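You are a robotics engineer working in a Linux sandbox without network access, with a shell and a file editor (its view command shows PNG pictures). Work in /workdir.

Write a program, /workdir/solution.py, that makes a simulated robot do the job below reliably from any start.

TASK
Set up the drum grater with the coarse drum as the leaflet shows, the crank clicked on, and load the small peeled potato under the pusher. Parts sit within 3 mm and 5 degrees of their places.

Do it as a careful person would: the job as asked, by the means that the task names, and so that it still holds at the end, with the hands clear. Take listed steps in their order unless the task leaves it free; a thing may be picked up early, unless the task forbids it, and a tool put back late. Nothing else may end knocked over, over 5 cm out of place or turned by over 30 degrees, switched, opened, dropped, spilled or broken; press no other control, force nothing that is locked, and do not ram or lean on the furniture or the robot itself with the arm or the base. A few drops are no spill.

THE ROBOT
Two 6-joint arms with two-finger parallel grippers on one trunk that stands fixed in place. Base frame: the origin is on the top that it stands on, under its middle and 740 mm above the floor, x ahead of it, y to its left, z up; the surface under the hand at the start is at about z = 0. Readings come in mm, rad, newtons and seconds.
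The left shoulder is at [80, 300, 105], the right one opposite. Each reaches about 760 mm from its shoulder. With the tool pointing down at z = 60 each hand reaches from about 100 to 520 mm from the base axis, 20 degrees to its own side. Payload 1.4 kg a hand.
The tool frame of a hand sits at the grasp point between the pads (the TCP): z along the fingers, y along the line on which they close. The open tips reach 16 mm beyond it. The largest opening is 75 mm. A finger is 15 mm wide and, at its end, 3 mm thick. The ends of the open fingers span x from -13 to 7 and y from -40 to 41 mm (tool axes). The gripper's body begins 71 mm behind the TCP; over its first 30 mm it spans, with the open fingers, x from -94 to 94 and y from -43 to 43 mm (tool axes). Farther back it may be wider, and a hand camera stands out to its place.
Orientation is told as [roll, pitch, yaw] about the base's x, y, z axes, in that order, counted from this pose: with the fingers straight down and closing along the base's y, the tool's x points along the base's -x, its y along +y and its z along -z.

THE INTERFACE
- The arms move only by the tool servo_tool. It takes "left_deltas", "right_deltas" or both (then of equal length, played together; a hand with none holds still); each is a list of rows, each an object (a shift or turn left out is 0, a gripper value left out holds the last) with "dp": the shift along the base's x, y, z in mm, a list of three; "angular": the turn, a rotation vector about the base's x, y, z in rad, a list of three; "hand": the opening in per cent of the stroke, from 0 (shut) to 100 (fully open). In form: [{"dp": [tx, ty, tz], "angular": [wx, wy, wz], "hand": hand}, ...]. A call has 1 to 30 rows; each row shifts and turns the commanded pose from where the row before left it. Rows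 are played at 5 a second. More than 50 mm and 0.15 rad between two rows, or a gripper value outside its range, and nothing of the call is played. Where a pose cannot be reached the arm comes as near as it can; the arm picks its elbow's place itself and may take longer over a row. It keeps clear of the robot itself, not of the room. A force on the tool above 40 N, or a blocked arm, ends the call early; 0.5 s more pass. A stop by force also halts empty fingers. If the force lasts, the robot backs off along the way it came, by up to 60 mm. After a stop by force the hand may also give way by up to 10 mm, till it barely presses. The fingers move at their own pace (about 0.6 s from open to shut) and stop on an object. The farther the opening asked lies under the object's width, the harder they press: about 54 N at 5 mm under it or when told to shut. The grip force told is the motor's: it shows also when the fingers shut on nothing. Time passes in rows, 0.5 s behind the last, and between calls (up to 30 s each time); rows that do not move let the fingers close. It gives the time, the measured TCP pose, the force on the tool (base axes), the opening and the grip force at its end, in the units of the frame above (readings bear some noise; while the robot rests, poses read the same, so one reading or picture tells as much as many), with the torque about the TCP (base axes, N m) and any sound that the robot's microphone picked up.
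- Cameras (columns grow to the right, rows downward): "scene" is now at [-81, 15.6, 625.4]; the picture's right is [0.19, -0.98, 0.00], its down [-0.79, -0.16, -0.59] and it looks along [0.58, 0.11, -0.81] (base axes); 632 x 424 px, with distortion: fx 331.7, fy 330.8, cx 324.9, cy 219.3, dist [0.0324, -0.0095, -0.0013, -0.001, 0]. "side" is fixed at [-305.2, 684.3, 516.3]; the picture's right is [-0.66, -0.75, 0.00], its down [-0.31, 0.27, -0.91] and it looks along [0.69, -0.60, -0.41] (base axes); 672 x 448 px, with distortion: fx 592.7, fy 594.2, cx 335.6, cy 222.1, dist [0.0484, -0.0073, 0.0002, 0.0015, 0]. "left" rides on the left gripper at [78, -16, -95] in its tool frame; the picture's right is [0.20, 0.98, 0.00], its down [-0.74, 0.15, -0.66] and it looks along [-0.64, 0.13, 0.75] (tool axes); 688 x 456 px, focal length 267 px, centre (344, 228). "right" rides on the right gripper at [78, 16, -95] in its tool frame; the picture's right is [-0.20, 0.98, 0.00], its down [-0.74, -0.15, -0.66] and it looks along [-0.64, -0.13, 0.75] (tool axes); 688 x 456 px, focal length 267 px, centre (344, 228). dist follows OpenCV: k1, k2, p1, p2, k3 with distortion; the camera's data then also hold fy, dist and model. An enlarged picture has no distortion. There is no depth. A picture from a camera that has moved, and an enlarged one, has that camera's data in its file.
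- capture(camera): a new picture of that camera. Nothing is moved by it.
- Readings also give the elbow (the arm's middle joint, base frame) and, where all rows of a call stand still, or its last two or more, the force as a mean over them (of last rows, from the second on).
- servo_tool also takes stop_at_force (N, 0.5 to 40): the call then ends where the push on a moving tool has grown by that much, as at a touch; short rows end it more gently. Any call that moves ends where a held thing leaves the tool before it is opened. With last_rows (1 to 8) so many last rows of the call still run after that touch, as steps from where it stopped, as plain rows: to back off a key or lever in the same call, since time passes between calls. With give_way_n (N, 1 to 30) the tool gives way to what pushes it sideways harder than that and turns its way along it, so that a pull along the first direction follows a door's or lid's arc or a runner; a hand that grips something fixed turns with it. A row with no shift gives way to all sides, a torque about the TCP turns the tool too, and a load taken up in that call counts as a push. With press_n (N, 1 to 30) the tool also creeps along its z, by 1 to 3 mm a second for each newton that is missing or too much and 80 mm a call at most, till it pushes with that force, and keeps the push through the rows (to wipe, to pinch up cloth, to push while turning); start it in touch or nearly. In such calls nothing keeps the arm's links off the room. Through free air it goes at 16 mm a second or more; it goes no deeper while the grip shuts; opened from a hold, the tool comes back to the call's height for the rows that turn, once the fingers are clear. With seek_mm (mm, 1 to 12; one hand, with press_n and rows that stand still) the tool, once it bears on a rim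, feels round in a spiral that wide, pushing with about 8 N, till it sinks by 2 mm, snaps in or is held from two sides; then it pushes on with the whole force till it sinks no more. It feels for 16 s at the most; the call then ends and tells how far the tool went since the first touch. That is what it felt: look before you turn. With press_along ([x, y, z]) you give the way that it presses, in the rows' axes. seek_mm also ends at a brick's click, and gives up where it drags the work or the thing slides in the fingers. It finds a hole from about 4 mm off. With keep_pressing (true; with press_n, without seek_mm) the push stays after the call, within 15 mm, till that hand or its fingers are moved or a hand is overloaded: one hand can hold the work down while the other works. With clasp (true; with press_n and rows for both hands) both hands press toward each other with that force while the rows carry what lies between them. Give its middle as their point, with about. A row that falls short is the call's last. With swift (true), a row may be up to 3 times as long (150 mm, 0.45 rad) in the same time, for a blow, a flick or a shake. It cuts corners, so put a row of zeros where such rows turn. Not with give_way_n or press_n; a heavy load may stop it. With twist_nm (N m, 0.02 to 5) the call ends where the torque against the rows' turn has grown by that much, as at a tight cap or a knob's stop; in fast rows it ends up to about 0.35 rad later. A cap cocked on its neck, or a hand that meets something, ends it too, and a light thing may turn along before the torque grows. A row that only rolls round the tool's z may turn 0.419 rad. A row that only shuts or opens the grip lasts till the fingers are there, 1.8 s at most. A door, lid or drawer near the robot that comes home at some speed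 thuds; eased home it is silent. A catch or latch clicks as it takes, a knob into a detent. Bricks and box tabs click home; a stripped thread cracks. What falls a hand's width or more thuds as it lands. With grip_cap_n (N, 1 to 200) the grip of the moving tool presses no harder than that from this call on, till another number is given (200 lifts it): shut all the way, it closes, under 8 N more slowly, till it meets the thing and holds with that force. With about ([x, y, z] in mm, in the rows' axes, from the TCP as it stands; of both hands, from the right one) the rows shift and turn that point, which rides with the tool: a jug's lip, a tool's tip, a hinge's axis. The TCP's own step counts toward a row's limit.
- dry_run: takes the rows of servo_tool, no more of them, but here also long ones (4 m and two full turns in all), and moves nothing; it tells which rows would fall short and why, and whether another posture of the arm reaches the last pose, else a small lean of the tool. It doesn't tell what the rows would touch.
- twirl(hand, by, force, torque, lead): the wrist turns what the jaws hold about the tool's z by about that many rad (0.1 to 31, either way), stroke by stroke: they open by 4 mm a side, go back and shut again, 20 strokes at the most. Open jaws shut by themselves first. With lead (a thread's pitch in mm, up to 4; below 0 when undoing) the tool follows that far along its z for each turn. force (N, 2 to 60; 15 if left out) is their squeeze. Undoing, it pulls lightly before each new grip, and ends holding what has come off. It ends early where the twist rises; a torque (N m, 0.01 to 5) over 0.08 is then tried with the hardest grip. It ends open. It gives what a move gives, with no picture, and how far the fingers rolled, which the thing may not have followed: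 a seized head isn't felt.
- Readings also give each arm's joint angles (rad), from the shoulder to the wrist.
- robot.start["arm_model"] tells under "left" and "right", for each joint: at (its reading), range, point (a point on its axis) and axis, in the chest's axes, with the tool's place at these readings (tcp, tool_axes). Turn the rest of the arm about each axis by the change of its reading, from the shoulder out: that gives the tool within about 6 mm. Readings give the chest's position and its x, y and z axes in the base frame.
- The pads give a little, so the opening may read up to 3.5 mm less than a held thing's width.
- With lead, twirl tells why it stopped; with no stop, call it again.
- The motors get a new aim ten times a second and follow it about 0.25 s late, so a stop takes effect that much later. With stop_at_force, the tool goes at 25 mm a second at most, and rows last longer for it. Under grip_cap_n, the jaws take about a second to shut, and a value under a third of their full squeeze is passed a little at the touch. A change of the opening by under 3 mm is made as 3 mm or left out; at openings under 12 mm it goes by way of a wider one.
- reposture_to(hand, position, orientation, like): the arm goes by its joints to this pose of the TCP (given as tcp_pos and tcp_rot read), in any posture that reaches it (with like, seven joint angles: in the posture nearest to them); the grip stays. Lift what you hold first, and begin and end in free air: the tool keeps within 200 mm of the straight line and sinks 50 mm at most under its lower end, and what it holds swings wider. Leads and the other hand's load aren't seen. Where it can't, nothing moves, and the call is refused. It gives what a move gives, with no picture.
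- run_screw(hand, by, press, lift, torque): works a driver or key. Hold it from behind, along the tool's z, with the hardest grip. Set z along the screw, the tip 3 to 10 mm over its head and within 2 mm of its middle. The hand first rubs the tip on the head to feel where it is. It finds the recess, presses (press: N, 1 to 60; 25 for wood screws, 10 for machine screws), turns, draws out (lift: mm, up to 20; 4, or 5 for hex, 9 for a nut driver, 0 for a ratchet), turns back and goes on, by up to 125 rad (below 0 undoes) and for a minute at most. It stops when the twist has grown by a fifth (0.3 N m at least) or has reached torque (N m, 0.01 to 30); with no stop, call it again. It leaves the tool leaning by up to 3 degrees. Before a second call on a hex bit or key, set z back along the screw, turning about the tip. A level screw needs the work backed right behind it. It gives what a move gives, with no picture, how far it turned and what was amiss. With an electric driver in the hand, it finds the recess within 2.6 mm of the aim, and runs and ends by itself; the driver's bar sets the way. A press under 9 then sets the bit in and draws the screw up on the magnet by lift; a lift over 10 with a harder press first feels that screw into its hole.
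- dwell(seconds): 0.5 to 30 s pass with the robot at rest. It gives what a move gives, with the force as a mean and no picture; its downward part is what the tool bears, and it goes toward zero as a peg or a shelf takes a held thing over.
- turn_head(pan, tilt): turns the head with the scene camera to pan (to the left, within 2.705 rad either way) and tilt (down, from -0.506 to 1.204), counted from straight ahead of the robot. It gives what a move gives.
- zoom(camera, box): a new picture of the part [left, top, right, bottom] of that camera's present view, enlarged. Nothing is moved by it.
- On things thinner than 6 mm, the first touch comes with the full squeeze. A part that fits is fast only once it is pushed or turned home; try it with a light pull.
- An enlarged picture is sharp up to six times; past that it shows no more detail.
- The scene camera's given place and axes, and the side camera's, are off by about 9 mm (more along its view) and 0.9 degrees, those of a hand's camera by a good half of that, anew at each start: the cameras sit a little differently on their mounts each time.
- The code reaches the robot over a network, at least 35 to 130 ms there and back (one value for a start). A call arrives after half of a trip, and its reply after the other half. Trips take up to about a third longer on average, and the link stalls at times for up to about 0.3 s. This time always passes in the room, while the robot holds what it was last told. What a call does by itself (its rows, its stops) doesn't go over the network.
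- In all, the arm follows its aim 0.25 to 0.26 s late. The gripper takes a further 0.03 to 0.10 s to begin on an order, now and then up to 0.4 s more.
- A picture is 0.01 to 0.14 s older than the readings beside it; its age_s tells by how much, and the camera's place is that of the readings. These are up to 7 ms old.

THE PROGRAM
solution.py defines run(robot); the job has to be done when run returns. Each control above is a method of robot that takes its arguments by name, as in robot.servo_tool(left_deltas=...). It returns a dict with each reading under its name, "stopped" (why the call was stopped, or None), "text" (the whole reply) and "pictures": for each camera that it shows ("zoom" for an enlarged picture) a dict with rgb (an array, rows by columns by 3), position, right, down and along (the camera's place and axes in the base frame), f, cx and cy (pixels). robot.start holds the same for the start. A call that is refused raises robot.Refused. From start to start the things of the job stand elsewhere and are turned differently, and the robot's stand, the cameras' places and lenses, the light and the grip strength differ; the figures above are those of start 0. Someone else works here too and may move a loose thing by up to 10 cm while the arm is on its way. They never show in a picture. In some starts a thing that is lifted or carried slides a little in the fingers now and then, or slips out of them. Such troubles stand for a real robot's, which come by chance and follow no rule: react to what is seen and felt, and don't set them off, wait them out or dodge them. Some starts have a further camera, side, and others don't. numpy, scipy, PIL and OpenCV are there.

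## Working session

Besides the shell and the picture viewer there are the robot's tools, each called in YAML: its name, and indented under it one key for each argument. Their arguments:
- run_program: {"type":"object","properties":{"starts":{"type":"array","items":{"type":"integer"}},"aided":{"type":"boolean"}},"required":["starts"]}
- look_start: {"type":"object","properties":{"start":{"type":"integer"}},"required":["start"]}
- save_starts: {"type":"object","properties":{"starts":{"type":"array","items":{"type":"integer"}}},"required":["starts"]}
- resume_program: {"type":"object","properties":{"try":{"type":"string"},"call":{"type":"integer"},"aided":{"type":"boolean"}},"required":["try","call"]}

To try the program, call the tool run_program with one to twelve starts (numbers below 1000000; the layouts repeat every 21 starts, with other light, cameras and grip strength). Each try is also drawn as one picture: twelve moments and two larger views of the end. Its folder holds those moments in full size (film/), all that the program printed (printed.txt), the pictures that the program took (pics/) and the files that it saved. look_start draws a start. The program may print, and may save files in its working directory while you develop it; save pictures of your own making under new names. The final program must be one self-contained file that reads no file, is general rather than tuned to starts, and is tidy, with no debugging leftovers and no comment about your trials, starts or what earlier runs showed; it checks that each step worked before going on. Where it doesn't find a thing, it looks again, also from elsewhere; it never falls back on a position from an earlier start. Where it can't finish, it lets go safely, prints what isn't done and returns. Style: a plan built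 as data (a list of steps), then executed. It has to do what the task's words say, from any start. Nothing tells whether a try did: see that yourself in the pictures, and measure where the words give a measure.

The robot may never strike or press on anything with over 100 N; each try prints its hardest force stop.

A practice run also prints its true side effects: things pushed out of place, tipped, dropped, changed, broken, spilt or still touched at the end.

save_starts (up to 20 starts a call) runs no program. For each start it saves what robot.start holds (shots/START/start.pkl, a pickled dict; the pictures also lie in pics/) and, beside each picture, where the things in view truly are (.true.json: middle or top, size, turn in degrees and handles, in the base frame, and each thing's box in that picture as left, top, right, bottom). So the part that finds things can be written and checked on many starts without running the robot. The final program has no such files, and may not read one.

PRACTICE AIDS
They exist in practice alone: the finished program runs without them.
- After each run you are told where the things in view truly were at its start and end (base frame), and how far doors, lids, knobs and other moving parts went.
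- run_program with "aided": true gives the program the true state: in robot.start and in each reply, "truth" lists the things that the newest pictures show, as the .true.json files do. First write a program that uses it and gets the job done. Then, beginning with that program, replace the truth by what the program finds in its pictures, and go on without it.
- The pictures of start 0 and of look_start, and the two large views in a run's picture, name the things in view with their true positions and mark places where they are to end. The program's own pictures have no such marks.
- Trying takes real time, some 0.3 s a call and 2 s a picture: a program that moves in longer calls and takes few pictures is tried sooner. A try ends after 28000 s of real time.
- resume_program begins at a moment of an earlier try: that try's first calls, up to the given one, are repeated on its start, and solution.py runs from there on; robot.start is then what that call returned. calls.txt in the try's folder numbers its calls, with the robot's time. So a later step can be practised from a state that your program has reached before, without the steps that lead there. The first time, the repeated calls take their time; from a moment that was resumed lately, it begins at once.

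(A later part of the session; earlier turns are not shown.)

```bash
cd /workdir; cat src/g_arm.py; cat src/k_plan.py src/dev_run.py src/dev_drop.py src/dev_log.py
```

```text
# ----------------------------------------------------------------------------
# Moving the arms
# ----------------------------------------------------------------------------

LOG = []  # DEV
STROKE = 75.0
STIFFNESS = np.array([80, 80, 80, 10, 10, 10]) * 1e3      # N mm per rad
DEAD_BAND = np.array([5.5, 15.5, 15, 16, 14, 10]) * 1e-3  # rad: how far a joint stops short of its aim
SCATTER = np.array([1.9, 2.8, 3.7, 3.4, 2.9, 2.4]) * 1e-3  # rad: how much that varies from move to move
BACKLASH = np.array([2.7, 0, 0, 0, 0, 0]) * 1e-3          # rad, to either side, where gravity does not take it up
PASSING_ERROR = 0.38 * DEG                                # of a joint's reading: the part that changes with the posture
NO_WRENCH = np.zeros(6)
BACKING = 3.0                                             # N: how much harder than the push a backer pushes at least


class Trouble(Exception):
    """Something went wrong that another go may mend."""


def succeeds(action, *arguments):
    """Runs an action; a trouble in it is told, and ends only that action."""
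    try:
        action(*arguments)
    except Exception as trouble:
        print('Trouble: %s.' % trouble)
        return False
    return True


def wrench_at(hand, point, force, torque=(0, 0, 0)):
    """A force at a point and a torque, as a wrench about the tool."""
    return np.concatenate([force, np.cross(point - hand[:3, 3], force) + torque])


def error_modes(side, q):
    """How the joints lie off their readings by each of an arm's errors.

    These are the joints' lasting errors, a shift and a lean of the whole arm, and the joints' passing errors.
    """
    J, whole = jacobian(side, q), np.eye(6)
    whole[:3, 3:] = np.cross(np.eye(3), forward(side, q)[:3, 3] - at(300, 0, 100)).T
    weighted = J.T * [1, 1, 1, 1e4, 1e4, 1e4]
    return np.hstack([np.eye(6), np.linalg.solve(weighted @ J + 100 * np.eye(6), weighted @ whole), np.eye(6)])


def first_spread(side, q):
    """The covariance of these errors at the start, where they turn the tool more than they shift it."""
    J, lasting = jacobian(side, q), np.zeros((18, 9))
    lasting[:9, :6] = np.vstack([np.eye(6), -J[:3]]) * [0.3, 0.3, 0.3, 2, 1, 2]
    lasting[:6, 6:] = np.linalg.inv(J)[:, 3:] * 1.1
    own = np.concatenate([np.array([0.3, 0.6, 0.3, 0.3, 0.3, 0.3]) * DEG, [1.2] * 3, [0.5 * DEG] * 3, [PASSING_ERROR] * 6])
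    return lasting @ lasting.T * DEG ** 2 + np.diag(own ** 2)


class Arm:
    """One arm: where it truly is, and the aims that bring its soft, sticky joints elsewhere."""

    def __init__(self, side, reply):
        self.side, self.held = side, None
        self.hand, self.links = Frame(side + ' hand'), Frame(side + ' arm')
        self.camera = Frame(side, camera_mount(side), parent=self.hand)
        self.aim = self.read = inverse(side, read_pose(reply, side))[0]
        self.heading, self.lash, self.shy, self.tried = np.zeros(6), np.zeros(6), 0.0, []
        self.lag = np.column_stack([np.zeros(6), DEAD_BAND])
        self.lag_spread = np.tile(np.diag([0.004, 0.002]) ** 2, (6, 1, 1))
        self.errors, self.spread = np.zeros(18), first_spread(side, self.read)
        self.update(reply)

    @property
    def offset(self):
        return self.modes @ self.errors

    @property
    def q(self):
        return self.read + self.offset + self.lash

    def update(self, reply):
        read = inverse(self.side, read_pose(reply, self.side))[0]
        self.moved = read - self.read
        self.lash = np.clip(self.lash - self.moved, -BACKLASH, BACKLASH)
        self.lag_spread[:, 0, 0] += 0.003 ** 2 * np.linalg.norm(self.moved)
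        keep = np.concatenate([np.ones(12), np.full(6, math.exp(-np.linalg.norm(self.moved) / 0.7))])
        self.errors = keep * self.errors
        self.spread = np.outer(keep, keep) * self.spread + np.diag((1 - keep ** 2) * PASSING_ERROR ** 2)
        self.read, self.opening = read, float(np.clip(reply[self.side + '_opening'], 0, STROKE))
        self.force, self.modes = np.array(reply[self.side + '_ft_force']), error_modes(self.side, read)
        self.place()

    def place(self):
        self.root = np.linalg.cholesky(self.modes @ self.spread @ self.modes.T + np.eye(6) * (0.04 * DEG) ** 2)
        self.hand.local, self.hand.shape = forward(self.side, self.q), hand_shape(self.side, round(self.opening))
        self.hand.slack = jacobian(self.side, self.q) @ self.root
        self.links.shape = Balls(link_centres(self.side, self.q), LINK_RADII)

    def ghost(self, q, opening=None):
        """The hand and the links as they would stand in another posture."""
        return [Frame('hand', forward(self.side, q), hand_shape(self.side, round(opening or self.opening))),
                Frame('arm', shape=Balls(link_centres(self.side, q), LINK_RADII))]

    def learn(self, S, u, covariance):
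        """Takes in what a picture has told about the hand's pose, in units of a slack S no less than its own."""
        root = np.linalg.solve(jacobian(self.side, self.q), S)
        self.spread[12:, 12:] += root @ root.T - self.root @ self.root.T
        gain = self.spread @ self.modes.T @ np.linalg.inv(root).T
        self.errors = self.errors + gain @ u
        self.spread = self.spread - gain @ (np.eye(6) - covariance) @ gain.T
        self.place()

    def solve(self, T):
        q, room = inverse(self.side, T)
        if np.min(room) < 0:
            raise Trouble('the %s hand cannot reach there' % self.side)
        return q

    def load(self):
        """The wrench that bears what the hand holds."""
        if self.held is None:
            return NO_WRENCH
        return wrench_at(self.hand.T, self.held.centre, WEIGHTS[self.held.name] * Z)

    def rows(self, postures, wrench):
        """Rows that lead through the postures, aiming past the joints' friction."""
        wrench = wrench + self.load()
        last, aim, rows = self.q, forward(self.side, self.aim), []
        moving = np.ptp([last, *postures], axis=0) > 0.0012
        self.heading, self.run = np.zeros(6), np.zeros(6)
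        for q in postures:
            change, last = q - last, q
            heading = moving * np.where(np.abs(change) > 2e-4, np.sign(change), self.heading)
            self.run = np.where(heading == self.heading, self.run, 0) + np.abs(change)
            self.heading, self.bend = heading, jacobian(self.side, q).T @ wrench / STIFFNESS
            past = self.lag[:, 0] + np.where(heading, (self.lag[:, 1] + BACKLASH) * heading, -self.lash)
            offset = error_modes(self.side, q - self.offset - self.lash) @ self.errors
            self.aim = np.clip(q - offset + past + self.bend, Q_LOW, Q_HIGH)
            step = step_to(aim, forward(self.side, self.aim))
            count = int(max(np.linalg.norm(step[:3]) / 49, np.linalg.norm(step[3:]) / 0.147)) + 1
            rows += [{'dp': (step[:3] / count).tolist(), 'angular': (step[3:] / count).tolist()}] * count
            aim = forward(self.side, self.aim)
        return rows

    def adapt(self):
        """Learns each joint's sag and dead band from where a move through free air has left it."""
        for j, heading in enumerate(self.heading):
            h, spread = np.array([1, heading]), self.lag_spread[j]
            surprise = self.aim[j] - self.bend[j] - self.read[j] - h @ self.lag[j]
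            if surprise * heading > 0 or self.run[j] > 0.002 < self.moved[j] * heading or self.run[j] > 0.02:
                gain = spread @ h / (h @ spread @ h + SCATTER[j] ** 2)
                self.lag[j] += gain * surprise
                self.lag_spread[j] = spread - np.outer(gain, h @ spread) + np.eye(2) * 0.0003 ** 2

    def lose_aim(self):
        """After a stop, the aim lies about where the arm is."""
        self.aim, self.lag[:, 0] = self.read, 0
        self.lag_spread[:, 0, 0] += 0.01 ** 2

    def mended(self, T, point, weights):
        """A posture nearer to a pose by as few joints as will do, since each joint that moves adds scatter."""
        here = self.hand.T @ pose(point)
        J = jacobian(self.side, self.q)
        J[:3] += np.cross(J[3:].T, here[:3, 3] - self.hand.T[:3, 3]).T
        J, miss, choices = weights @ J, weights @ step_to(here, T @ pose(point)), []
        for used in itertools.product((0, 1), repeat=6):
            change = np.linalg.lstsq(J * used, miss, rcond=None)[0]
            scatter = 0.5 * ((J * used * SCATTER) ** 2).sum()
            choices.append((((J @ change - miss) ** 2).sum() + scatter + 300 * change @ change, used, change))
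        return self.q + min(choices, key=lambda choice: choice[:2])[2]

    def along_joints(self, goal, pace=1.0):
        """Postures on the straight way in joint space, slow at both ends."""
        poses = forward(self.side, np.linspace(self.q, goal, 9))
        mm, rad = 8 * np.max([gap(A, B) for A, B in zip(poses, poses[1:])], 0)
        count = int(1.5 * max(mm / 40, rad / 0.12) / pace) + 2
        t = np.arange(1, count + 1) / count
        return self.q + (3 * t ** 2 - 2 * t ** 3)[:, None] * (goal - self.q)

    def along_line(self, T, stride=8.0, partly=False):
        """Postures on the straight way to a pose of the hand; if partly, only as far as the arm reaches."""
        step = step_to(self.hand.T, T)
        count = int(max(np.linalg.norm(step[:3]) / stride, np.linalg.norm(step[3:]) * 180 / stride)) + 1
        poses = np.array([nudged(self.hand.T, step * k / count) for k in range(1, count + 1)])
        if partly:
            q, room = inverse(self.side, poses)
            return [self.q, *q[np.cumprod(room > -0.01) > 0]]
        return self.solve(poses)


class Body:
    """Both arms, and the calls that move them."""

    def __init__(self, robot):
        self.robot, self.clicks = robot, 0
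        self.arms = {side: Arm(side, robot.start) for side in SIDE}

    def note(self, reply):
        for arm in self.arms.values():
            arm.update(reply)
        self.clicks += bool(re.search(r'heard.*(snap|click)', reply['text']))
        return reply

    def play(self, paths, wrenches=None):
        """Plays postures for one arm or both; with wrenches the arms are taken to be in touch."""
        rows = {arm: arm.rows(path, (wrenches or {}).get(arm, NO_WRENCH)) for arm, path in paths.items()}
        count = max(map(len, rows.values()))
        for first in range(0, count, 30):
            reply = self.note(self.robot.servo_tool(**{
                arm.side + '_deltas': (own + [{}] * (count - len(own)))[first:first + 30]
                for arm, own in rows.items()}))
            cut = re.search(r'.*(stopped|out of reach|short by).*', reply['text'])
            if cut or reply['stopped']:
                for arm in rows:
                    arm.lose_aim()
                    arm.shy += 12 * ("robot's body" in reply['text'])
                raise Trouble('a move ended early: %s' % (reply['stopped'] or cut.group(0)))
        for arm in paths if wrenches is None else ():
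            arm.adapt()

    def line(self, arm, T, stride=8.0, partly=False):
        self.play({arm: arm.along_line(T, stride, partly)})

    def settle(self, arm, T, point=(0, 0, 0), way=(0, 0, 0)):
        """Goes to a pose, and mends it till a point of the hand's frame lies right, above all across a way.

        Gives how far off the hand stays.
        """
        weights = np.diag([1, 1, 1, 45, 45, 45.0])
        weights[:3, :3] -= 0.65 * np.outer(way, way)
        if gap(arm.hand.T, T)[0] > 5:
            self.line(arm, T, 5)
        offs = []
        for count in range(7):
            q = arm.mended(T, point, weights)
            offs.append(np.linalg.norm(weights @ step_to(arm.hand.T @ pose(point), T @ pose(point))))
            LOG.append('(%.1f' % offs[-1] + (' F%.0f)' % np.linalg.norm(arm.force) if offs[-1] > 2 else ')'))  # DEV
            is_blocked = min(offs[-3:]) > 2 and (count >= 2 and np.ptp(offs[-3:]) < 0.8 or np.linalg.norm(arm.force) > 6)
            if count == 6 or offs[-1] < 0.55 or is_blocked or np.abs(q - arm.q).max() < 0.0012:
                break
            self.play({arm: [q]})
        return offs[-1]

    def advance(self, arm, goal, way, lead, limit, blend, backer=None):
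        """Feels its way along a line toward a pose, pushing harder while it sticks; gives how far short it ends.

        lead is the point of the hand's frame that pushes, limit(distance) the hardest push at a
        distance from the goal, and blend(distance) how much of its drift off the line is mended.
        A backer is an arm that bears on the work from the other side and pushes back.
        """
        force, stuck, rubbing, backing, stand, clicks = 0.0, 0, 0.0, BACKING, backer and backer.q, self.clicks
        while stuck < 2 and self.clicks == clicks:
            tip = apply(arm.hand.T, lead)
            left = way @ (apply(goal, lead) - tip)
            if left < 0.4:
                break
            stride = min(left + 0.5, 3.0 if force or left < 10 or blend(left) == 1 else 6)
            drift = step_to(arm.hand.T @ pose(lead), shifted(goal, -left * way) @ pose(lead))
            T = shifted(nudged(arm.hand.T @ pose(lead), blend(left) * drift), stride * way) @ pose(-lead)
            paths, wrenches = {arm: arm.along_line(T, 3)}, {arm: wrench_at(T, apply(T, lead), force * way)}
            if backer:
                paths[backer] = [stand]
                wrenches[backer] = wrench_at(backer.hand.T, apply(T, lead), -(force + backing) * way)
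            self.play(paths, wrenches)
            moved, felt = way @ (apply(arm.hand.T, lead) - tip), -arm.force @ way
            LOG.append('%.1f~%.1f/%.0f/%.0f' % (left, np.linalg.norm(drift[:3]), force, felt) + ('/%.0f' % (backer.force @ way) if backer else ''))  # DEV
            if backer and force:
                backing = np.clip(backing + 0.5 * (felt + 2 - backer.force @ way), BACKING, 3 * BACKING)
            is_enough = max(force, felt - rubbing) >= limit(left)
            stuck = stuck + 1 if moved < 0.25 * stride and is_enough else 0
            if moved > 0.7 * stride and not force:
                rubbing = np.clip(felt, 0, 2)
            if moved < 0.4 * stride and not is_enough:
                force += max(1.0, 0.3 * force)
            elif moved > 1.1 * stride:
                force = max(0.0, 0.6 * force - 0.5)
            force = min(force, limit(left))
        return way @ (apply(goal, lead) - apply(arm.hand.T, lead))

    def drag(self, arm, poses, wrench, free, most):
        """Leads a thing that drags through poses, pulling along the free axes as much as it lags."""
        wrench = wrench.copy()
        for T in poses:
            self.play({arm: arm.along_line(T, 6)}, {arm: wrench})
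            J = jacobian(arm.side, arm.q)
            give = (J / STIFFNESS @ J.T)[np.ix_(free, free)]
            lag = step_to(arm.hand.T, T)[free]
            wrench[free] = np.clip(wrench[free] + 0.5 * np.linalg.solve(give, lag), -most, most)
            LOG.append(str(np.round(lag * [1, 1, 57][:len(lag)])) + str(np.round(wrench[free])))  # DEV

    def relax(self, *arms):
        """Takes the tension out of arms that are in touch."""
        for _ in range(1 + any(np.linalg.norm(arm.force) > 7 for arm in arms)):
            self.play({arm: [arm.q, arm.q] for arm in arms}, {})

    def fingers(self, arms, opening, force=200):
        rows = [{'hand': float(np.clip(100 * opening / STROKE, 0, 100))}, {}, {}]
        self.note(self.robot.servo_tool(**{arm.side + '_deltas': rows for arm in arms}, grip_cap_n=force))
# ----------------------------------------------------------------------------
# The plan
# ----------------------------------------------------------------------------

# What a step is to do, how, with which part, how that is told, how often it is tried,
# and whether the later steps can go on without it.
Step = collections.namedtuple('Step', 'aim skill part is_done tries can_wait')
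PLAN = [
    Step('turn the base to face the hands', Job.set_base, 'base', Job.base_stands, 4, True),
    Step('set the bowl on the base', Job.fit, 'bowl', Job.is_on, 9, False),
    Step('centre the bowl in its ring', Job.fit, 'bowl', Job.is_in_line, 2, True),
    Step('set the housing on the post', Job.fit, 'housing', Job.is_on, 9, False),
    Step('press the housing down', Job.push_home, 'housing', Job.is_home, 2, True),
    Step('start the pin in its hole', Job.fit, 'pin', Job.is_on, 9, False),
    Step('push the pin home', Job.push_home, 'pin', Job.is_home, 4, True),
    Step('slide the coarse drum in', Job.fit, 'drum', Job.is_on, 9, False),
    Step('push the drum home', Job.push_home, 'drum', Job.is_home, 4, True),
    Step('push the crank on the shaft', Job.slide_on_crank, 'crank', Job.is_on, 9, False),
    Step('click the crank home', Job.click_crank, 'crank', Job.has_clicked, 3, True),
    Step('hang the crank straight down', Job.hang_crank, 'crank', Job.is_in_line, 3, True),
    Step('load the potato', Job.fit, 'potato', Job.is_on, 9, False),
    Step('set the pusher in the hopper', Job.fit, 'pusher', Job.is_on, 9, False),
    Step('ease the pusher down on the potato', Job.push_home, 'pusher', Job.is_home, 1, True),
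]


def run(robot):
    job, tries = Job(robot), collections.Counter()
    succeeds(job.unfold)
    while any(succeeds(job.take_stock) for _ in range(4)):
        open_steps = [step for step in PLAN if not step.is_done(job, step.part)]
        step = next((s for s in open_steps if tries[s] < s.tries or not s.can_wait), None)
        if step is None or tries[step] == step.tries:
            break
        tries[step] += 1
        if succeeds(job.free_hands, step.part) and succeeds(step.skill, job, step.part):
            for arm in job.arms.values():
                arm.shy, arm.tried = 0.0, []
    succeeds(job.free_hands)
    for step in PLAN:
        if not step.is_done(job, step.part):
            print('Not done: %s.' % step.aim)
_run=run
def run(robot):
    TALK[0]=robot=Talk(robot)
    try: _run(robot)
    except Exception:
        say(traceback.format_exc()); print(traceback.format_exc()[-600:])
    import resource; say('end','MB',resource.getrusage(0).ru_maxrss//1024,'cpu',round(time.process_time()))
DROPS={}; DROP_RNG=[None]
_play=Body.play
def play(self,paths,wrenches=None):
    if DROP_RNG[0] is None: DROP_RNG[0]=np.random.default_rng(int(abs(self.robot.start['left_tcp_pos'][0]*1000+self.robot.start['right_tcp_pos'][2]*10))+DROP_SEED)
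    arm=next((a for a in paths if a.held),None)
    if arm and wrenches is None and len(paths)==1 and arm.held.name in DROP_PARTS:
        name=arm.held.name; left=DROPS.setdefault(name,int(DROP_RNG[0].integers(5,28)))
        if left is not None:
            if len(paths[arm])<=left: DROPS[name]-=len(paths[arm])
            else:
                rows=[dict(r) for r in arm.rows(paths[arm][:left+2],NO_WRENCH)]; DROPS[name]=None
                rows[max(0,len(rows)-2)]['hand']=min(100,(arm.opening+25)/0.75)
                for k in range(0,len(rows),30): self.note(self.robot.servo_tool(**{arm.side+'_deltas':rows[k:k+30]}))
                LOG.append('DROPPED %s at %s'%(name,np.round(arm.held.centre)))
                self.note(self.robot.servo_tool(**{arm.side+'_deltas':[{'hand':100},{},{},{},{}]}))
                raise Trouble('test drop')
    return _play(self,paths,wrenches)
Body.play=play
_withdraw=Job.withdraw
def withdraw(self,arm):
    if arm.opening>72 or DROPS.get(arm.held.name,0) is None and arm.held.name not in DONE:
        DONE.add(arm.held.name); thing,arm.held=arm.held,None
        return self.sight.forget(thing)
    return _withdraw(self,arm)
Job.withdraw=withdraw; DONE=set()
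DROP_SEED=0; DROP_PARTS=tuple(SEATS)
import time, traceback, pickle
class Talk:
    def __init__(s,robot): s.r=robot; s.start=robot.start; s.Refused=robot.Refused; s.n=0; s.truth={t['name']:t for t in robot.start.get('truth',[])}; s.t=0
    def __getattr__(s,name):
        def f(**k):
            r=getattr(s.r,name)(**k); s.n+=1; s.t=r.get('time_s',s.t)
            odd=[l for l in r['text'].split('\n') if l and not l.startswith(('time_s','left_','right_','chest','head pan','truth')) and 'joints allow' not in l]
            if odd and name not in('capture','zoom'): LOG.append('<<%d %s>>'%(s.n,' | '.join(odd)[:300]))
            for t in r.get('truth',[]): s.truth[t['name']]=t
            return r
        return f
FILE=open('log.txt','w'); T0=time.time(); TALK=[None]; DEPTH=[0]; COUNT=[0]; LAST=[None]
def flush():
    if LOG: FILE.write('  '*DEPTH[0]+'. '+' '.join(map(str,LOG))+'\n'); LOG.clear(); FILE.flush()
def say(*a):
    flush(); FILE.write('  '*DEPTH[0]+'[%d %.0fs %.0fr] '%(TALK[0].n,TALK[0].t,time.time()-T0)+' '.join(map(str,a))+'\n'); FILE.flush()
def brief(x):
    if isinstance(x,Arm): return x.side
    if isinstance(x,Frame): return x.name
    if isinstance(x,Grip): return 'grip(%s w%d back%d)'%(np.round(x.point),x.width,x.back)
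    if isinstance(x,(str,int,float)): return str(x)
    return ''
def traced(cls,name):
    f=getattr(cls,name)
    def g(self,*a,**k):
        say(name,*map(brief,a)); DEPTH[0]+=1
        try: return f(self,*a,**k)
        except Trouble as e:
            if not hasattr(e,'told'): say('TROUBLE',e)
            e.told=1; raise
        except Exception as e:
            if not hasattr(e,'told'): say('CRASH',traceback.format_exc())
            e.told=1; raise
        finally: flush(); DEPTH[0]-=1
    setattr(cls,name,g)
for n in 'take_stock look_about pick put_down set_aside withdraw hand_over peek insert bear_on push set_base fit push_home let_go slide_on_crank click_crank hang_crank'.split():
    if hasattr(Job,n): traced(Job,n)
def draw(view,things,scenery,tag):
    im=np.clip(view.rgb,0,255).astype(np.uint8)[...,::-1].copy()
    for t,ok in things:
        for p in Trace(view,t,scenery,260).pixels: cv2.circle(im,tuple(np.rint(p*16).astype(int).tolist()),10,(255,0,255) if ok else (0,255,255),-1,cv2.LINE_AA,4)
    cv2.imwrite('v%03d_%s.jpg'%(COUNT[0],tag),im,[cv2.IMWRITE_JPEG_QUALITY,88])
_match=match
def match(slacks,scenery,views,things,around):
    frames=list(slacks[0])
    allf=list(dict.fromkeys([g for f in [*frames,*scenery] for g in f.lineage()])); ix=allf.index
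    def sh(f):
        if f.shape is None: return None
        if isinstance(f.shape,Balls): return ('balls',f.shape.centres,f.shape.radii)
        if f.name.endswith('hand'): return ('hand',f.name.split()[0],round(2*np.abs(f.shape.solids[5].corners[:,1]).min()))
        return ('shape',[k for k,v in SHAPES.items() if v is f.shape][0])
    pickle.dump(dict(frames=[(f.name,f.local,f.slack,ix(f.parent) if f.parent else None,sh(f)) for f in allf],free=[{ix(f):S for f,S in c.items()} for c in slacks],scenery=list(map(ix,scenery)),
        things=list(map(ix,things)),around=list(map(ix,around)),truth=dict(TALK[0].truth),
        views=[(ix(v.camera),v.f,v.middle+0.5,v.white,cv2.imencode('.jpg',v.rgb,[cv2.IMWRITE_JPEG_QUALITY,97,cv2.IMWRITE_JPEG_SAMPLING_FACTOR,cv2.IMWRITE_JPEG_SAMPLING_FACTOR_444])[1]) for v in views]),open('look%03d.pkl'%COUNT[0],'wb'))
    r=_match(slacks,scenery,views,things,around); LAST[0]=r[0]; return r
def dump(self):
    pickle.dump(dict(call=TALK[0].n,things=[(t.name,t.T,t.parent and t.parent.name) for t in self.things],arms={a.side:(a.q,a.opening,a.camera.T,a.offset) for a in self.arms},head=self.head.T,head_slack=self.head.slack,cradles={k:v.T for k,v in self.cradles.items()}),open('state%03d.pkl'%COUNT[0],'wb'))
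_look=Sight.look
def look(self,things,cameras,around=(),wide=False):
    COUNT[0]+=1; before={f:f.T for f in [*things,*cameras]}
    views=[]; cu=self.close_up
    def close_up(c,t):
        v=cu(c,t)
        if v: views.append(v)
        return v
    self.close_up=close_up
    err=None
    try: _look(self,things,cameras,around,wide)
    except Trouble as e: err=e
    finally: del self.close_up
    fit=LAST[0]
    out=[]
    for v in views:
        draw(v,[(t,(v,t) in fit.pairs) for t in [*things,*around]],self.scenery(),v.camera.name)
        out.append(v.camera.name[0]+':'+','.join('%s%d'%(t.name[:3],100*s) for (w,t),s in fit.support.items() if w is v))
    c=cameras[-1]
    moved=['%s %.1f/%.1f'%(t.name[:3],np.linalg.norm(apply(inv(before[c])@before[t],t.shape.centre)-apply(inv(c.T)@t.T,t.shape.centre)),gap(inv(before[c])@before[t],inv(c.T)@t.T)[1]/DEG) for t in things[:2]]
    say('look',COUNT[0],*out,'|',*moved)
    dump(self)
    if err: raise err
    return fit
Sight.look=look
_survey=Sight.survey
def survey(self):
    r=_survey(self); COUNT[0]+=1; draw(self.view,[(t,1) for t in self.things],self.scenery(),'survey'); dump(self)
    say('survey',COUNT[0],'missing',self.missing(),*['%s%s'%(t.name[:3],('<%.1f %.1f>'%miss(t)) if on_seat(t) else str(np.round(t.centre).astype(int).tolist()).replace(' ','')) for t in self.things if t.name not in FLAT[:2]])
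    return r
Sight.survey=survey
_pan=Sight.panorama
def panorama(self,camera,size):
    v=_pan(self,camera,size); LAST.append(v) if camera is not self.head else None
    return v
Sight.panorama=panorama
_seek=Sight.seek
def seek(self,camera):
    _seek(self,camera); COUNT[0]+=1; draw(LAST.pop(),[(t,1) for t in self.things],self.scenery(),'seek'); dump(self); say('seek',COUNT[0],camera.name,'missing',self.missing())
Sight.seek=seek
def restore(job,path):
    st=pickle.load(open(path,'rb')); S=job.sight
    S.view=S.panorama(S.head,3); S.head.local=st['head']; S.head.slack=st.get('head_slack',slack(1.5,0.15))
    S.things=[Frame(n,T,SHAPES[n]) for n,T,p in st['things']]
    for t,(n,T,p) in zip(S.things,st['things']):
        if p: t.attach(S[p],T)
        loosen(t,level_slack(1,0.5) if n in FLAT else slack(1,1))
    for n,T in st.get('cradles',{}).items(): S.cradles[n]=Frame('cradle',T,CRADLES[n])
    job.__dict__.update(st.get('job',{}))
```

```bash
cd /workdir; cat src/h_sight.py
```

```text
# ----------------------------------------------------------------------------
# Finding things and keeping track of them
# ----------------------------------------------------------------------------

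HEAD_AIM = {'pan': -0.1, 'tilt': 0.95}
CELL = 100.0
CELLS = [at(x, y) for x in np.arange(50, 651, CELL) for y in np.arange(-600, 601, CELL)]
SPOTS = np.array([[at(x, y, 15) for y in range(-600, 601, 30)] for x in range(40, 521, 30)])
FLAT = ('board', 'leaflet', 'base')
TOPS = {'board': 10.0, 'base': 14.5}
PARTS = ('fine drum', 'housing', 'bowl', 'drum', 'pusher', 'potato', 'crank', 'pin')
LYING = slack((3.5, 3.5, 1.8), 3)    # of a part that the head alone has seen
# Turns after which a part looks much the same, and how far apart lines have to lie to tell (mm).
LOOK_ALIKE = {'housing': (turn(math.pi * Z), 2.2), 'pusher': (turn(math.pi / 2 * Z), 1.3)}
# A thing's telling colour, the least of it that shows (square mm), and the least support for a find.
SIGNS = {'board': ('wood', 9000, 0.3), 'leaflet': ('black', 300, 0.3), 'base': ('green', 4500, 0.4),
         'drum': ('red', 300, 0.4), 'fine drum': ('yellow', 300, 0.4), 'pusher': ('green', 1200, 0.4),
         'potato': ('potato', 300, 0.4), 'crank': ('green', 250, 0.4), 'pin': ('red', 80, 0.4),
         'housing': ('cream', 3000, 0.35), 'bowl': ('steel', 3000, 0.4)}


def root_of(covariance):
    values, vectors = np.linalg.eigh(covariance)
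    return vectors * np.sqrt(np.where(values > 1e-10, values, 0))


def widened(S, more):
    return root_of(S @ S.T + more @ more.T)


def loosened(thing, more, about=None):
    """A thing's slack and more, with turns about a point of its parent's frame; turns that don't show are left out."""
    more = more.copy()
    if about is not None:
        more[:3] += np.cross(more[3:].T, thing.local[:3, 3] - about).T
    S = widened(thing.slack, more)
    if thing.name in ROUND:
        axis = thing.local[:3, :3] @ ROUND[thing.name]
        S[3:] -= (np.eye(3) if thing.name == 'potato' else np.outer(axis, axis)) @ S[3:]
    return S


def loosen(thing, more, about=None):
    thing.slack = loosened(thing, more, about)


def reseat(thing, memory=0.0, along=0.5):
    """Draws what is believed of a seated part back into its seat's play, keeping a share of the rest."""
    seat, T = SEATS[thing.name], in_line(thing)
    if thing.name == 'bowl':
        thing.local, thing.slack = pose(at(*thing.local[:2, 3], seat.local[2, 3])), level_slack(1.5, 0)
        return
    thing.local, thing.slack = nudged(T, memory * step_to(T, thing.local)), memory * thing.slack
    way, fresh = np.abs(seat.way), math.sqrt(1 - memory ** 2)
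    loosen(thing, slack(along * way + fresh * seat.play * (1 - way), fresh * 1.2 + way * along * (thing.name == 'crank')))


def age(thing, along=0.5):
    """Lets a thing have shifted a little since it was last seen."""
    if on_seat(thing):
        reseat(thing, 0.5, along)
    else:
        loosen(thing, level_slack(0.7, 0.4) if thing.name in FLAT else slack((0.5, 0.5, 0.3), 0.5))


def astray(thing):
    """The slack for a thing that is not just where it was: slid in the fingers, along its seat, or on the table."""
    if on_seat(thing):
        return loosened(thing, slack(1.5 + 5 * np.abs(SEATS[thing.name].way), 4))
    if thing.parent:
        return loosened(thing, slack((8, 2, 8), (5, 14, 5)), at())
    return loosened(thing, level_slack(10, 7) if thing.name in FLAT else slack((11, 11, 2), (4, 4, 13)))


def stitch(whole, tiles, size):
    """One picture, size times as large, from enlarged tiles of different brightness."""
    wanted = cv2.resize(whole.rgb, None, fx=size, fy=size).astype(np.float32)
    total, weight = np.zeros_like(wanted), np.full(wanted.shape[:2], 1e-6, np.float32)
    middle = size * (whole.middle + 0.5)
    for tile in tiles:
        k, rgb = size * whole.f / tile['f'], np.asarray(tile['rgb'], np.float32)
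        M = np.column_stack([k * np.eye(2), middle - 0.5 - k * (np.array([tile['cx'], tile['cy']]) - 0.5)])
        fade = np.minimum(cv2.distanceTransform(np.pad(np.ones(rgb.shape[:2], np.uint8), 1), cv2.DIST_C, 3), 40)
        fade = cv2.warpAffine(fade[1:-1, 1:-1] - 1, M, weight.shape[::-1])
        rgb = cv2.warpAffine(rgb, M, weight.shape[::-1])
        a, b = wanted[fade > 0][::37, 1], rgb[fade > 0][::37, 1]
        plain = (np.maximum(a, b) < 240) & (np.minimum(a, b) > 30)
        total += rgb * fade[..., None] * (np.median(a[plain] / b[plain]) if plain.any() else 1)
        weight += fade
    return {'rgb': np.clip(total / weight[..., None], 0, 255).astype(np.uint8), 'f': size * whole.f, 'cx': middle[0], 'cy': middle[1]}


class Sight:
    """What is known of where things are, and the looks that keep it true."""

    def __init__(self, body):
        self.body, self.robot, self.arms = body, body.robot, list(body.arms.values())
        self.things, self.whole, self.view, self.cradles = [], {}, None, {}
        self.unseen = np.ones(SPOTS.shape[:2])
        self.body.note(self.robot.turn_head(**HEAD_AIM))
        self.head = Frame('scene', camera_pose(self.robot.capture(camera='scene')['pictures']['scene']))
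        self.head.slack = slack(9, 0.9)
        self.plates = [Frame(side + ' plate', pose(column(side) * [1, 1, 0]), SHAPES['plate']) for side in SIDE]
        for arm in self.arms:
            self.whole[arm.camera] = View(arm.camera, self.robot.capture(camera=arm.side)['pictures'][arm.side])
            arm.camera.slack = slack((5.5, 3, 5.5), 0.35)

    def get(self, name):
        return next((thing for thing in self.things if thing.name == name), None)

    def __getitem__(self, name):
        if not self.get(name):
            raise Trouble('the %s is not to be seen' % name)
        return self.get(name)

    def scenery(self):
        return [*self.things, *self.plates, *(f for arm in self.arms for f in (arm.hand, arm.links))]

    def level(self, spot):
        """The height of the table, board or base under a spot."""
        return max([TOPS[t.name] for t in self.things
                    if t.name in TOPS and t.shape.height_over(apply(inv(t.T), [at(*spot[:2], 5)]))[0] < 0], default=0.0)

    def note_cradle(self, thing):
        """A part that lies as it was laid out has its cradle under it."""
        rise = thing.T[2, 0]
        if thing.name in CRADLES and self.level(thing.centre) and (0.2 < rise < 0.5 or thing.name == 'drum' and rise < 0.1):
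            self.cradles[thing.name] = Frame('cradle', pose(thing.T[:3, 3] * (1, 1, 0), rot(yaw_of(thing.T) * Z)),
                                             CRADLES[thing.name])

    def panorama(self, camera, size):
        """All that a camera sees, size times as sharp."""
        whole = self.whole[camera] = View(camera, self.robot.capture(camera=camera.name)['pictures'][camera.name])
        tile = whole.size // size + (10, 7)
        corners = [(whole.size - tile) * (i, j) // (size - 1) for j in range(size) for i in range(size)]
        tiles = [self.robot.zoom(camera=camera.name, box=[*c.tolist(), *(c + tile).tolist()]) for c in corners]
        return View(camera, stitch(whole, [t['pictures']['zoom'] for t in tiles], size), whole.white)

    def coverage(self, camera, T, screens):
        """How well a camera at this pose sees the table round each of SPOTS, from 0 to 1."""
        whole, local = self.whole[camera], apply(inv(T), SPOTS)
        shown = (local[..., 2] > 15) & whole.inside(whole.pixels(local))
        shown[shown] = ~hidden_by(screens, T[:3, 3], SPOTS[shown])
        return cv2.blur(shown.astype(np.float32), (3, 3)) ** 3

    def guesses(self, thing, view, ups, cells):
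        """The poses in which a thing's lines best match the view, the best first."""
        colour, area, _ = SIGNS[thing.name]
        shape, found = thing.shape, []
        carried = [t for t in self.things if thing in t.lineage()]
        unclaimed = cv2.integral(view.colours[COLOURS.index(colour)] * self.unclaimed(view, colour))
        for cell in cells:
            spot = cell if thing.name in FLAT else cell + self.level(cell) * Z
            middle = spot + shape.half.min() * Z
            scale = view.f / np.linalg.norm(middle - view.camera.T[:3, 3])
            pixel, reach = view.project(middle), (shape.radius + 0.4 * CELL) * scale
            (x0, y0), (x1, y1) = np.clip([pixel - reach, pixel + reach], 0, view.size).astype(int)
            if unclaimed[y1, x1] - unclaimed[y0, x1] - unclaimed[y1, x0] + unclaimed[y0, x0] < area * scale ** 2:
                continue
            shrink = int(np.clip(shape.radius * scale / 16, 2, 6))
            maps = view.search_maps(shrink)
            reach = np.ceil(np.abs(view.project(middle + 0.55 * CELL * np.array([X + Y, X - Y])) - pixel).max(0) / shrink)
            reach = reach.astype(int)
            for up in ups:
                for yaw in self.headings(thing, up):
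                    thing.local = resting(shape, up, spot, yaw)
                    trace = Trace(view, thing, carried, 110)
                    if len(trace) > 20:
                        index, layers, offsets, weights = template(trace, shrink)
                        score = match_template(maps, layers, (trace.pixels[index] + offsets + 0.5) / shrink - 0.5,
                                               weights, -reach, 2 * reach + 1)
                        best = np.unravel_index(score.argmax(), score.shape)
                        there = pixel + shrink * (best[::-1] - reach)
                        rise = 0 if thing.name in FLAT else self.level(view.on_level(there, middle[2])) - spot[2]
                        place = view.on_level(there, middle[2] + rise)
                        found.append((score[best], shifted(thing.local, place - middle)))
        return [T for _, T in sorted(found, key=lambda item: -item[0])]

    @staticmethod
    def headings(thing, up):
        if thing.name == 'leaflet':
            return np.arange(-12, 13, 4) * DEG
        if thing.name == 'board':
            return np.arange(0, 180, 6) * DEG
        if thing.name == 'potato' or abs(up @ ROUND.get(thing.name, at())) > 0.9:
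            return [0.0]
        return np.arange(0, 360, 8 if thing.name == 'base' else 12) * DEG

    def unclaimed(self, view, colour):
        """Where in the view a colour is not that of a thing already found."""
        free = np.ones(view.size[::-1], np.float32)
        for thing in self.things:
            for solid in thing.shape.solids:
                if COLOURS[solid.colour] == colour != 'cream' or thing.name == 'leaflet' and colour != 'cream':
                    outline = cv2.convexHull(view.project(apply(thing.T, solid.corners)).astype(np.int32))
                    cv2.fillConvexPoly(free, outline, 0)
        return free

    def overlap(self, thing):
        """How deep a thing lies in the others."""
        points = apply(thing.T, np.vstack([thing.shape.skin(20), *(s.centre for s in thing.shape.solids)]))
        others = [o for o in self.scenery() + [TRUNK] if o is not thing and o.name != 'board']
        if thing.name in FLAT:
            return max([2 * thing.shape.half[1] - 30 - np.linalg.norm(o.centre - thing.centre)
                        for o in self.things if o.name == thing.name], default=0)
        return -min(o.shape.height_over(apply(inv(o.T), points)).min() for o in others)

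    def search(self, thing, view):
        """Looks all over the view for a thing, and adds it to those known."""
        name, needed, before = thing.name, SIGNS[thing.name][2], thing.local
        cells = [c for c in CELLS if name == 'leaflet' or c[0] < 600]
        best = needed, None
        for ups in RESTS[name]:
            tried = []
            for T in self.guesses(thing, view, ups, cells):
                thing.local = T
                if any(gap(T, U)[0] < 15 and gap(T, U)[1] < 0.35 for U in tried) or self.overlap(thing) > 14:
                    continue
                tried.append(T)
                play = level_slack(10, 5) if name in FLAT else slack((6, 6, 2), (6, 6, 7))
                fit = Fit({thing: play, self.head: self.head.slack * (name in FLAT)}, self.scenery())
                if fit.lock(view, thing, best[0]) and self.overlap(thing) < 8:
                    trace = Trace(view, thing, self.scenery())
                    score = fit.support[view, thing] * min(1, 0.2 + len(trace) / trace.unhidden)
                    best = max(best, (score, thing.local), key=lambda find: find[0])
                fit.set(0 * fit.u)
                if len(tried) == 8:
                    break
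            if best[0] > needed + 0.2:
                break
        thing.local = before if best[1] is None else best[1]
        if best[1] is not None:
            thing.slack, thing.support = level_slack(12, 2) if name in FLAT else LYING, best[0]
            self.things.append(thing)
            self.turns_out_otherwise(thing, [view])
        return best[1] is not None

    def keep(self, fit):
        """Stores what a fit has told of each frame."""
        covariance = np.linalg.inv(fit.information)
        for f, (_, S, part) in fit.free.items():
            f.slack = root_of(S @ covariance[part, part] @ S.T)
        for arm in self.arms:
            if arm.hand in fit.free:
                _, S, part = fit.free[arm.hand]
                arm.learn(S, fit.u[part], covariance[part, part])

    def calibrate(self, view):
        """Finds where the head's camera truly sits, from the arms' plates and the flat things."""
        flat = [t for t in self.things if t.name in FLAT]
        fit = Fit({self.head: self.head.slack, **{t: t.slack for t in flat},
                   **{p: level_slack(0.5, 0.2) for p in self.plates}}, self.scenery())
        for thing in flat + self.plates:
            fit.lock(view, thing, 0.25)
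        fit.finish()
        self.keep(fit)

    def survey(self):
        """Finds again, in a new panorama from the head, all that has been lost or moved."""
        self.view = None
        view = self.view = self.panorama(self.head, 3)
        for thing in sorted(self.things, key=lambda t: len(t.lineage())):
            if thing in self.things and thing.name != 'leaflet' and not self.confirm(thing, view):
                if thing.name not in FLAT:
                    self.forget(thing)
                else:
                    self.things.remove(thing)
                    if not self.search(thing, view):
                        self.things.append(thing)
        for name in FLAT + PARTS:
            if name == PARTS[0] and np.abs(self.head.slack).max() > 5:
                self.calibrate(view)
            for _ in range(sum(t.name == name for t in self.things), 1 + (name in FLAT[:2])):
                if not self.is_seated(name, view) and not self.search(Frame(name, shape=SHAPES[name]), view):
                    break
        for thing in self.things:
            if thing.name in PARTS and not thing.parent:
                self.ground(thing)
        view.maps.clear()
        unseen = 1 - 0.85 * self.coverage(self.head, self.head.T, self.scenery())
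        self.unseen = np.minimum(self.unseen, unseen) if self.missing() else np.ones_like(unseen)

    def missing(self):
        return [name for name in ('base', *SEATS) if not self.get(name)]

    def seek(self, camera):
        """Looks for the missing parts in all that a hand's camera sees."""
        view = self.panorama(camera, 2)
        for name in self.missing():
            self.search(Frame(name, shape=SHAPES[name]), view)
        self.unseen *= 1 - 0.85 * self.coverage(camera, camera.T, self.scenery())

    def ground(self, thing):
        """Moves a loose part along the head's line of sight, on which it is least well known, till it rests on something."""
        points, sight = apply(thing.T, thing.shape.corners), self.head.T[:3, 3] - thing.centre
        height = min(points[:, 2].min(), *(t.shape.height_over(apply(inv(t.T), points)).min()
                                           for t in self.things if t.name in TOPS))
        thing.local = shifted(thing.local, -np.clip(height, -5, 4) * sight / sight[2])

    def confirm(self, thing, view):
        """Whether a thing is about where it is taken to be, or too much hidden to tell."""
        trace = Trace(view, thing, self.scenery())
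        if on_seat(thing) and thing.name == 'potato':
            return not self.is_on('pusher') or self.holds_pusher_up()
        if len(trace) < 0.4 * trace.unhidden and not on_seat(thing) or any(arm.held is thing for arm in self.arms):
            return True
        before, is_loose = thing.T, not on_seat(thing) and thing.name not in FLAT
        if on_seat(thing):
            age(thing, 1.5)
        elif not is_loose:
            loosen(thing, level_slack(2, 1.5))
        fit = Fit({thing: slack((3, 3, 0.5), (1, 1, 3)) if is_loose else thing.slack}, self.scenery())
        fit.lock(view, thing, max(SIGNS[thing.name][2], 0 if on_seat(thing) else 0.78 * thing.support))
        if not is_loose:
            self.keep(fit)
        elif gap(before, thing.T)[0] < 3:
            thing.local = before
        else:
            thing.slack = LYING
        LOG.append('%s%d' % (thing.name[:3], 100 * fit.support.get((view, thing), 0)))  # DEV
        return bool(fit.pairs)

    def is_seated(self, name, view):
        """Whether a lost part is on its way into its seat; if so, it is known again."""
        seat = SEATS.get(name)
        parent = seat and self.get(seat.on)
        if not parent or parent.name != 'base' and not on_seat(parent):
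            return False
        thing, finds = Frame(name, seat.local, SHAPES[name], parent), []
        if name == 'potato':
            finds = [(1, thing.local, thing.slack)] * (self.holds_pusher_up() or self.shows_potato(view))
        else:
            turns = [turn(a * DEG * X) for a in range(-48, 97, 16)] if name == 'crank' else [np.eye(4)]
            for short, T in itertools.product(np.arange(-16 * (name == 'pusher'), seat.touch - 3, 12), turns):
                thing.local, thing.slack = shifted(seat.local @ T, -short * seat.way), np.zeros((6, 6))
                reseat(thing, 0, 5)
                fit = Fit({thing: thing.slack}, self.scenery())
                if fit.lock(view, thing, SIGNS[name][2]):
                    self.keep(fit)
                    finds.append((fit.support[view, thing], thing.local, thing.slack))
        if finds:
            _, thing.local, thing.slack = max(finds, key=lambda find: find[0])
            self.things.append(thing)
            LOG.append('seated %s %.2f' % (name, _))  # DEV
        return bool(finds)

    def is_on(self, name):
        return bool(self.get(name)) and on_seat(self[name])

    def holds_pusher_up(self):
        return self.is_on('pusher') and bool(miss(self['pusher'])[0] > -10)

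    def shows_potato(self, view):
        """Whether a hand's view down the hopper shows the potato, which is darker and more yellow in there."""
        pixels = view.project(apply(self['housing'].T, np.vstack([circle(at(z=124), r) for r in (4, 8, 12)])))
        share = np.max([sample(view.colours[COLOURS.index(c)], pixels) for c in ('potato', 'yellow', 'wood')], 0).mean()
        LOG.append('hopper %.2f' % share)  # DEV
        return view.camera is not self.head and bool(share > 0.4)

    def forget(self, thing):
        self.things = [t for t in self.things if thing not in t.lineage()]

    def is_bare(self, spot, radius):
        """Whether the last panorama shows nothing but table or board round a spot."""
        pixels = self.view.project(np.vstack([circle(spot, r, Z, 90) for r in np.arange(4, radius, 2.0)]))
        slope = np.hypot(*(sample(s, pixels) for s in self.view.slopes)).max(-1)
        return self.view.inside(pixels).all() and (slope > 6).mean() < 0.004

    def close_up(self, camera, things):
        """An enlarged picture of as much of the things as a camera sees, or None."""
        whole, margin = self.whole[camera], 9 if camera is self.head else 28
        pixels = np.vstack([Trace(whole, thing, self.scenery(), 120).pixels for thing in things])
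        if len(pixels) < 16:
            return None
        low, high = pixels.min(0) - margin, pixels.max(0) + margin
        size = np.clip(((high - low) / whole.size).max(), 1 / 6, 1) * whole.size
        corner = np.clip((low + high - size) / 2, 0, whole.size - size)
        box = np.concatenate([corner, corner + size]).astype(int).tolist()
        return View(camera, self.robot.zoom(camera=camera.name, box=box)['pictures']['zoom'], whole.white)

    def look(self, things, cameras, around=(), wide=False):
        """Takes pictures of things and mends all poses by them; things around them help where they show.

        A thing has to be found by one camera at least, and a single one by the last, unless it is hidden from that.
        """
        views = [self.close_up(c, [*things, *around] if wide and c is not self.head else things) for c in cameras]
        views = [view for view in views if view]
        frames = dict.fromkeys(f for thing in [*things, *around, *cameras] for f in thing.lineage())
        for f in frames:
            if f.shape in SHAPES.values():
                age(f)
        slacks = {f: f.slack for f in frames}
        wider = {**slacks, **{f: astray(f) for f in (*things, *(t.lineage()[-1] for t in things if on_seat(t)))}}
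        wider.update({arm.hand: widened(arm.hand.slack, slack(5, 1)) for arm in self.arms if arm.hand in frames})
        fit, wanted = match([slacks, wider], self.scenery(), views, things, around)
        self.keep(fit)
        for view, thing in wanted:
            is_needed = view.camera is cameras[-1] and len(things) == 1
            if not any(t is thing and (v is view or not is_needed) for v, t in fit.pairs):
                if thing.name in PARTS and not thing.parent:
                    self.forget(thing)
                raise Trouble('the %s is not where it was' % thing.name)
        for thing in things:
            if not on_seat(thing) and self.turns_out_otherwise(thing, [view for view, t in fit.pairs if t is thing]):
                raise Trouble('the %s is turned otherwise than it seemed' % thing.name)

    def calibrate_hands(self):
        """Finds where the hands' cameras truly sit, from the fingers at a few openings."""
        fits = {arm: Fit({arm.camera: arm.camera.slack}, []) for arm in self.arms}
        for opening in (STROKE, 40, 12):
            self.body.fingers(self.arms, opening)
            for arm, fit in fits.items():
                fingers = Frame('fingers', shape=Shape(*finger_solids(round(arm.opening, 1))), parent=arm.hand)
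                fit.lock(self.close_up(arm.camera, [fingers]), fingers)
        for fit in fits.values():
            fit.finish()
            self.keep(fit)

    def turns_out_otherwise(self, thing, views):
        """Whether the lines that tell a thing from its look-alike pose speak for that pose; if so, it is turned."""
        if thing.name not in LOOK_ALIKE or not views:
            return False
        (change, apart), start, poses, traces, shown = LOOK_ALIKE[thing.name], thing.local, [], [], [0, 0]
        for thing.local in (start, start @ change):
            trial = Fit({thing: slack(2, 1.5)}, self.scenery())
            trial.polish([(view, thing) for view in views], trial.u, trial.information, (3, 1.6, 1))
            poses.append(thing.local)
            traces.append([Trace(view, thing, self.scenery(), 600) for view in views])
        for k in (0, 1):
            for own, other in zip(traces[k], traces[1 - k]):
                if len(own) and len(other):
                    own.find_edges(4)
                    near = np.exp(-0.5 * (own.offsets / np.maximum(1.2, 0.4 * own.scale)[:, None]) ** 2)
                    telling = cdist(own.pixels, other.pixels).min(1) > np.maximum(3, apart * own.scale)
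                    shown[k] += (own.good * near).max(1)[telling].sum()
        is_better = shown[1] > 1.4 * shown[0] + 6
        LOG.append('alike %d:%d' % tuple(shown))  # DEV
        thing.local = poses[1] if is_better else start
        return is_better
```

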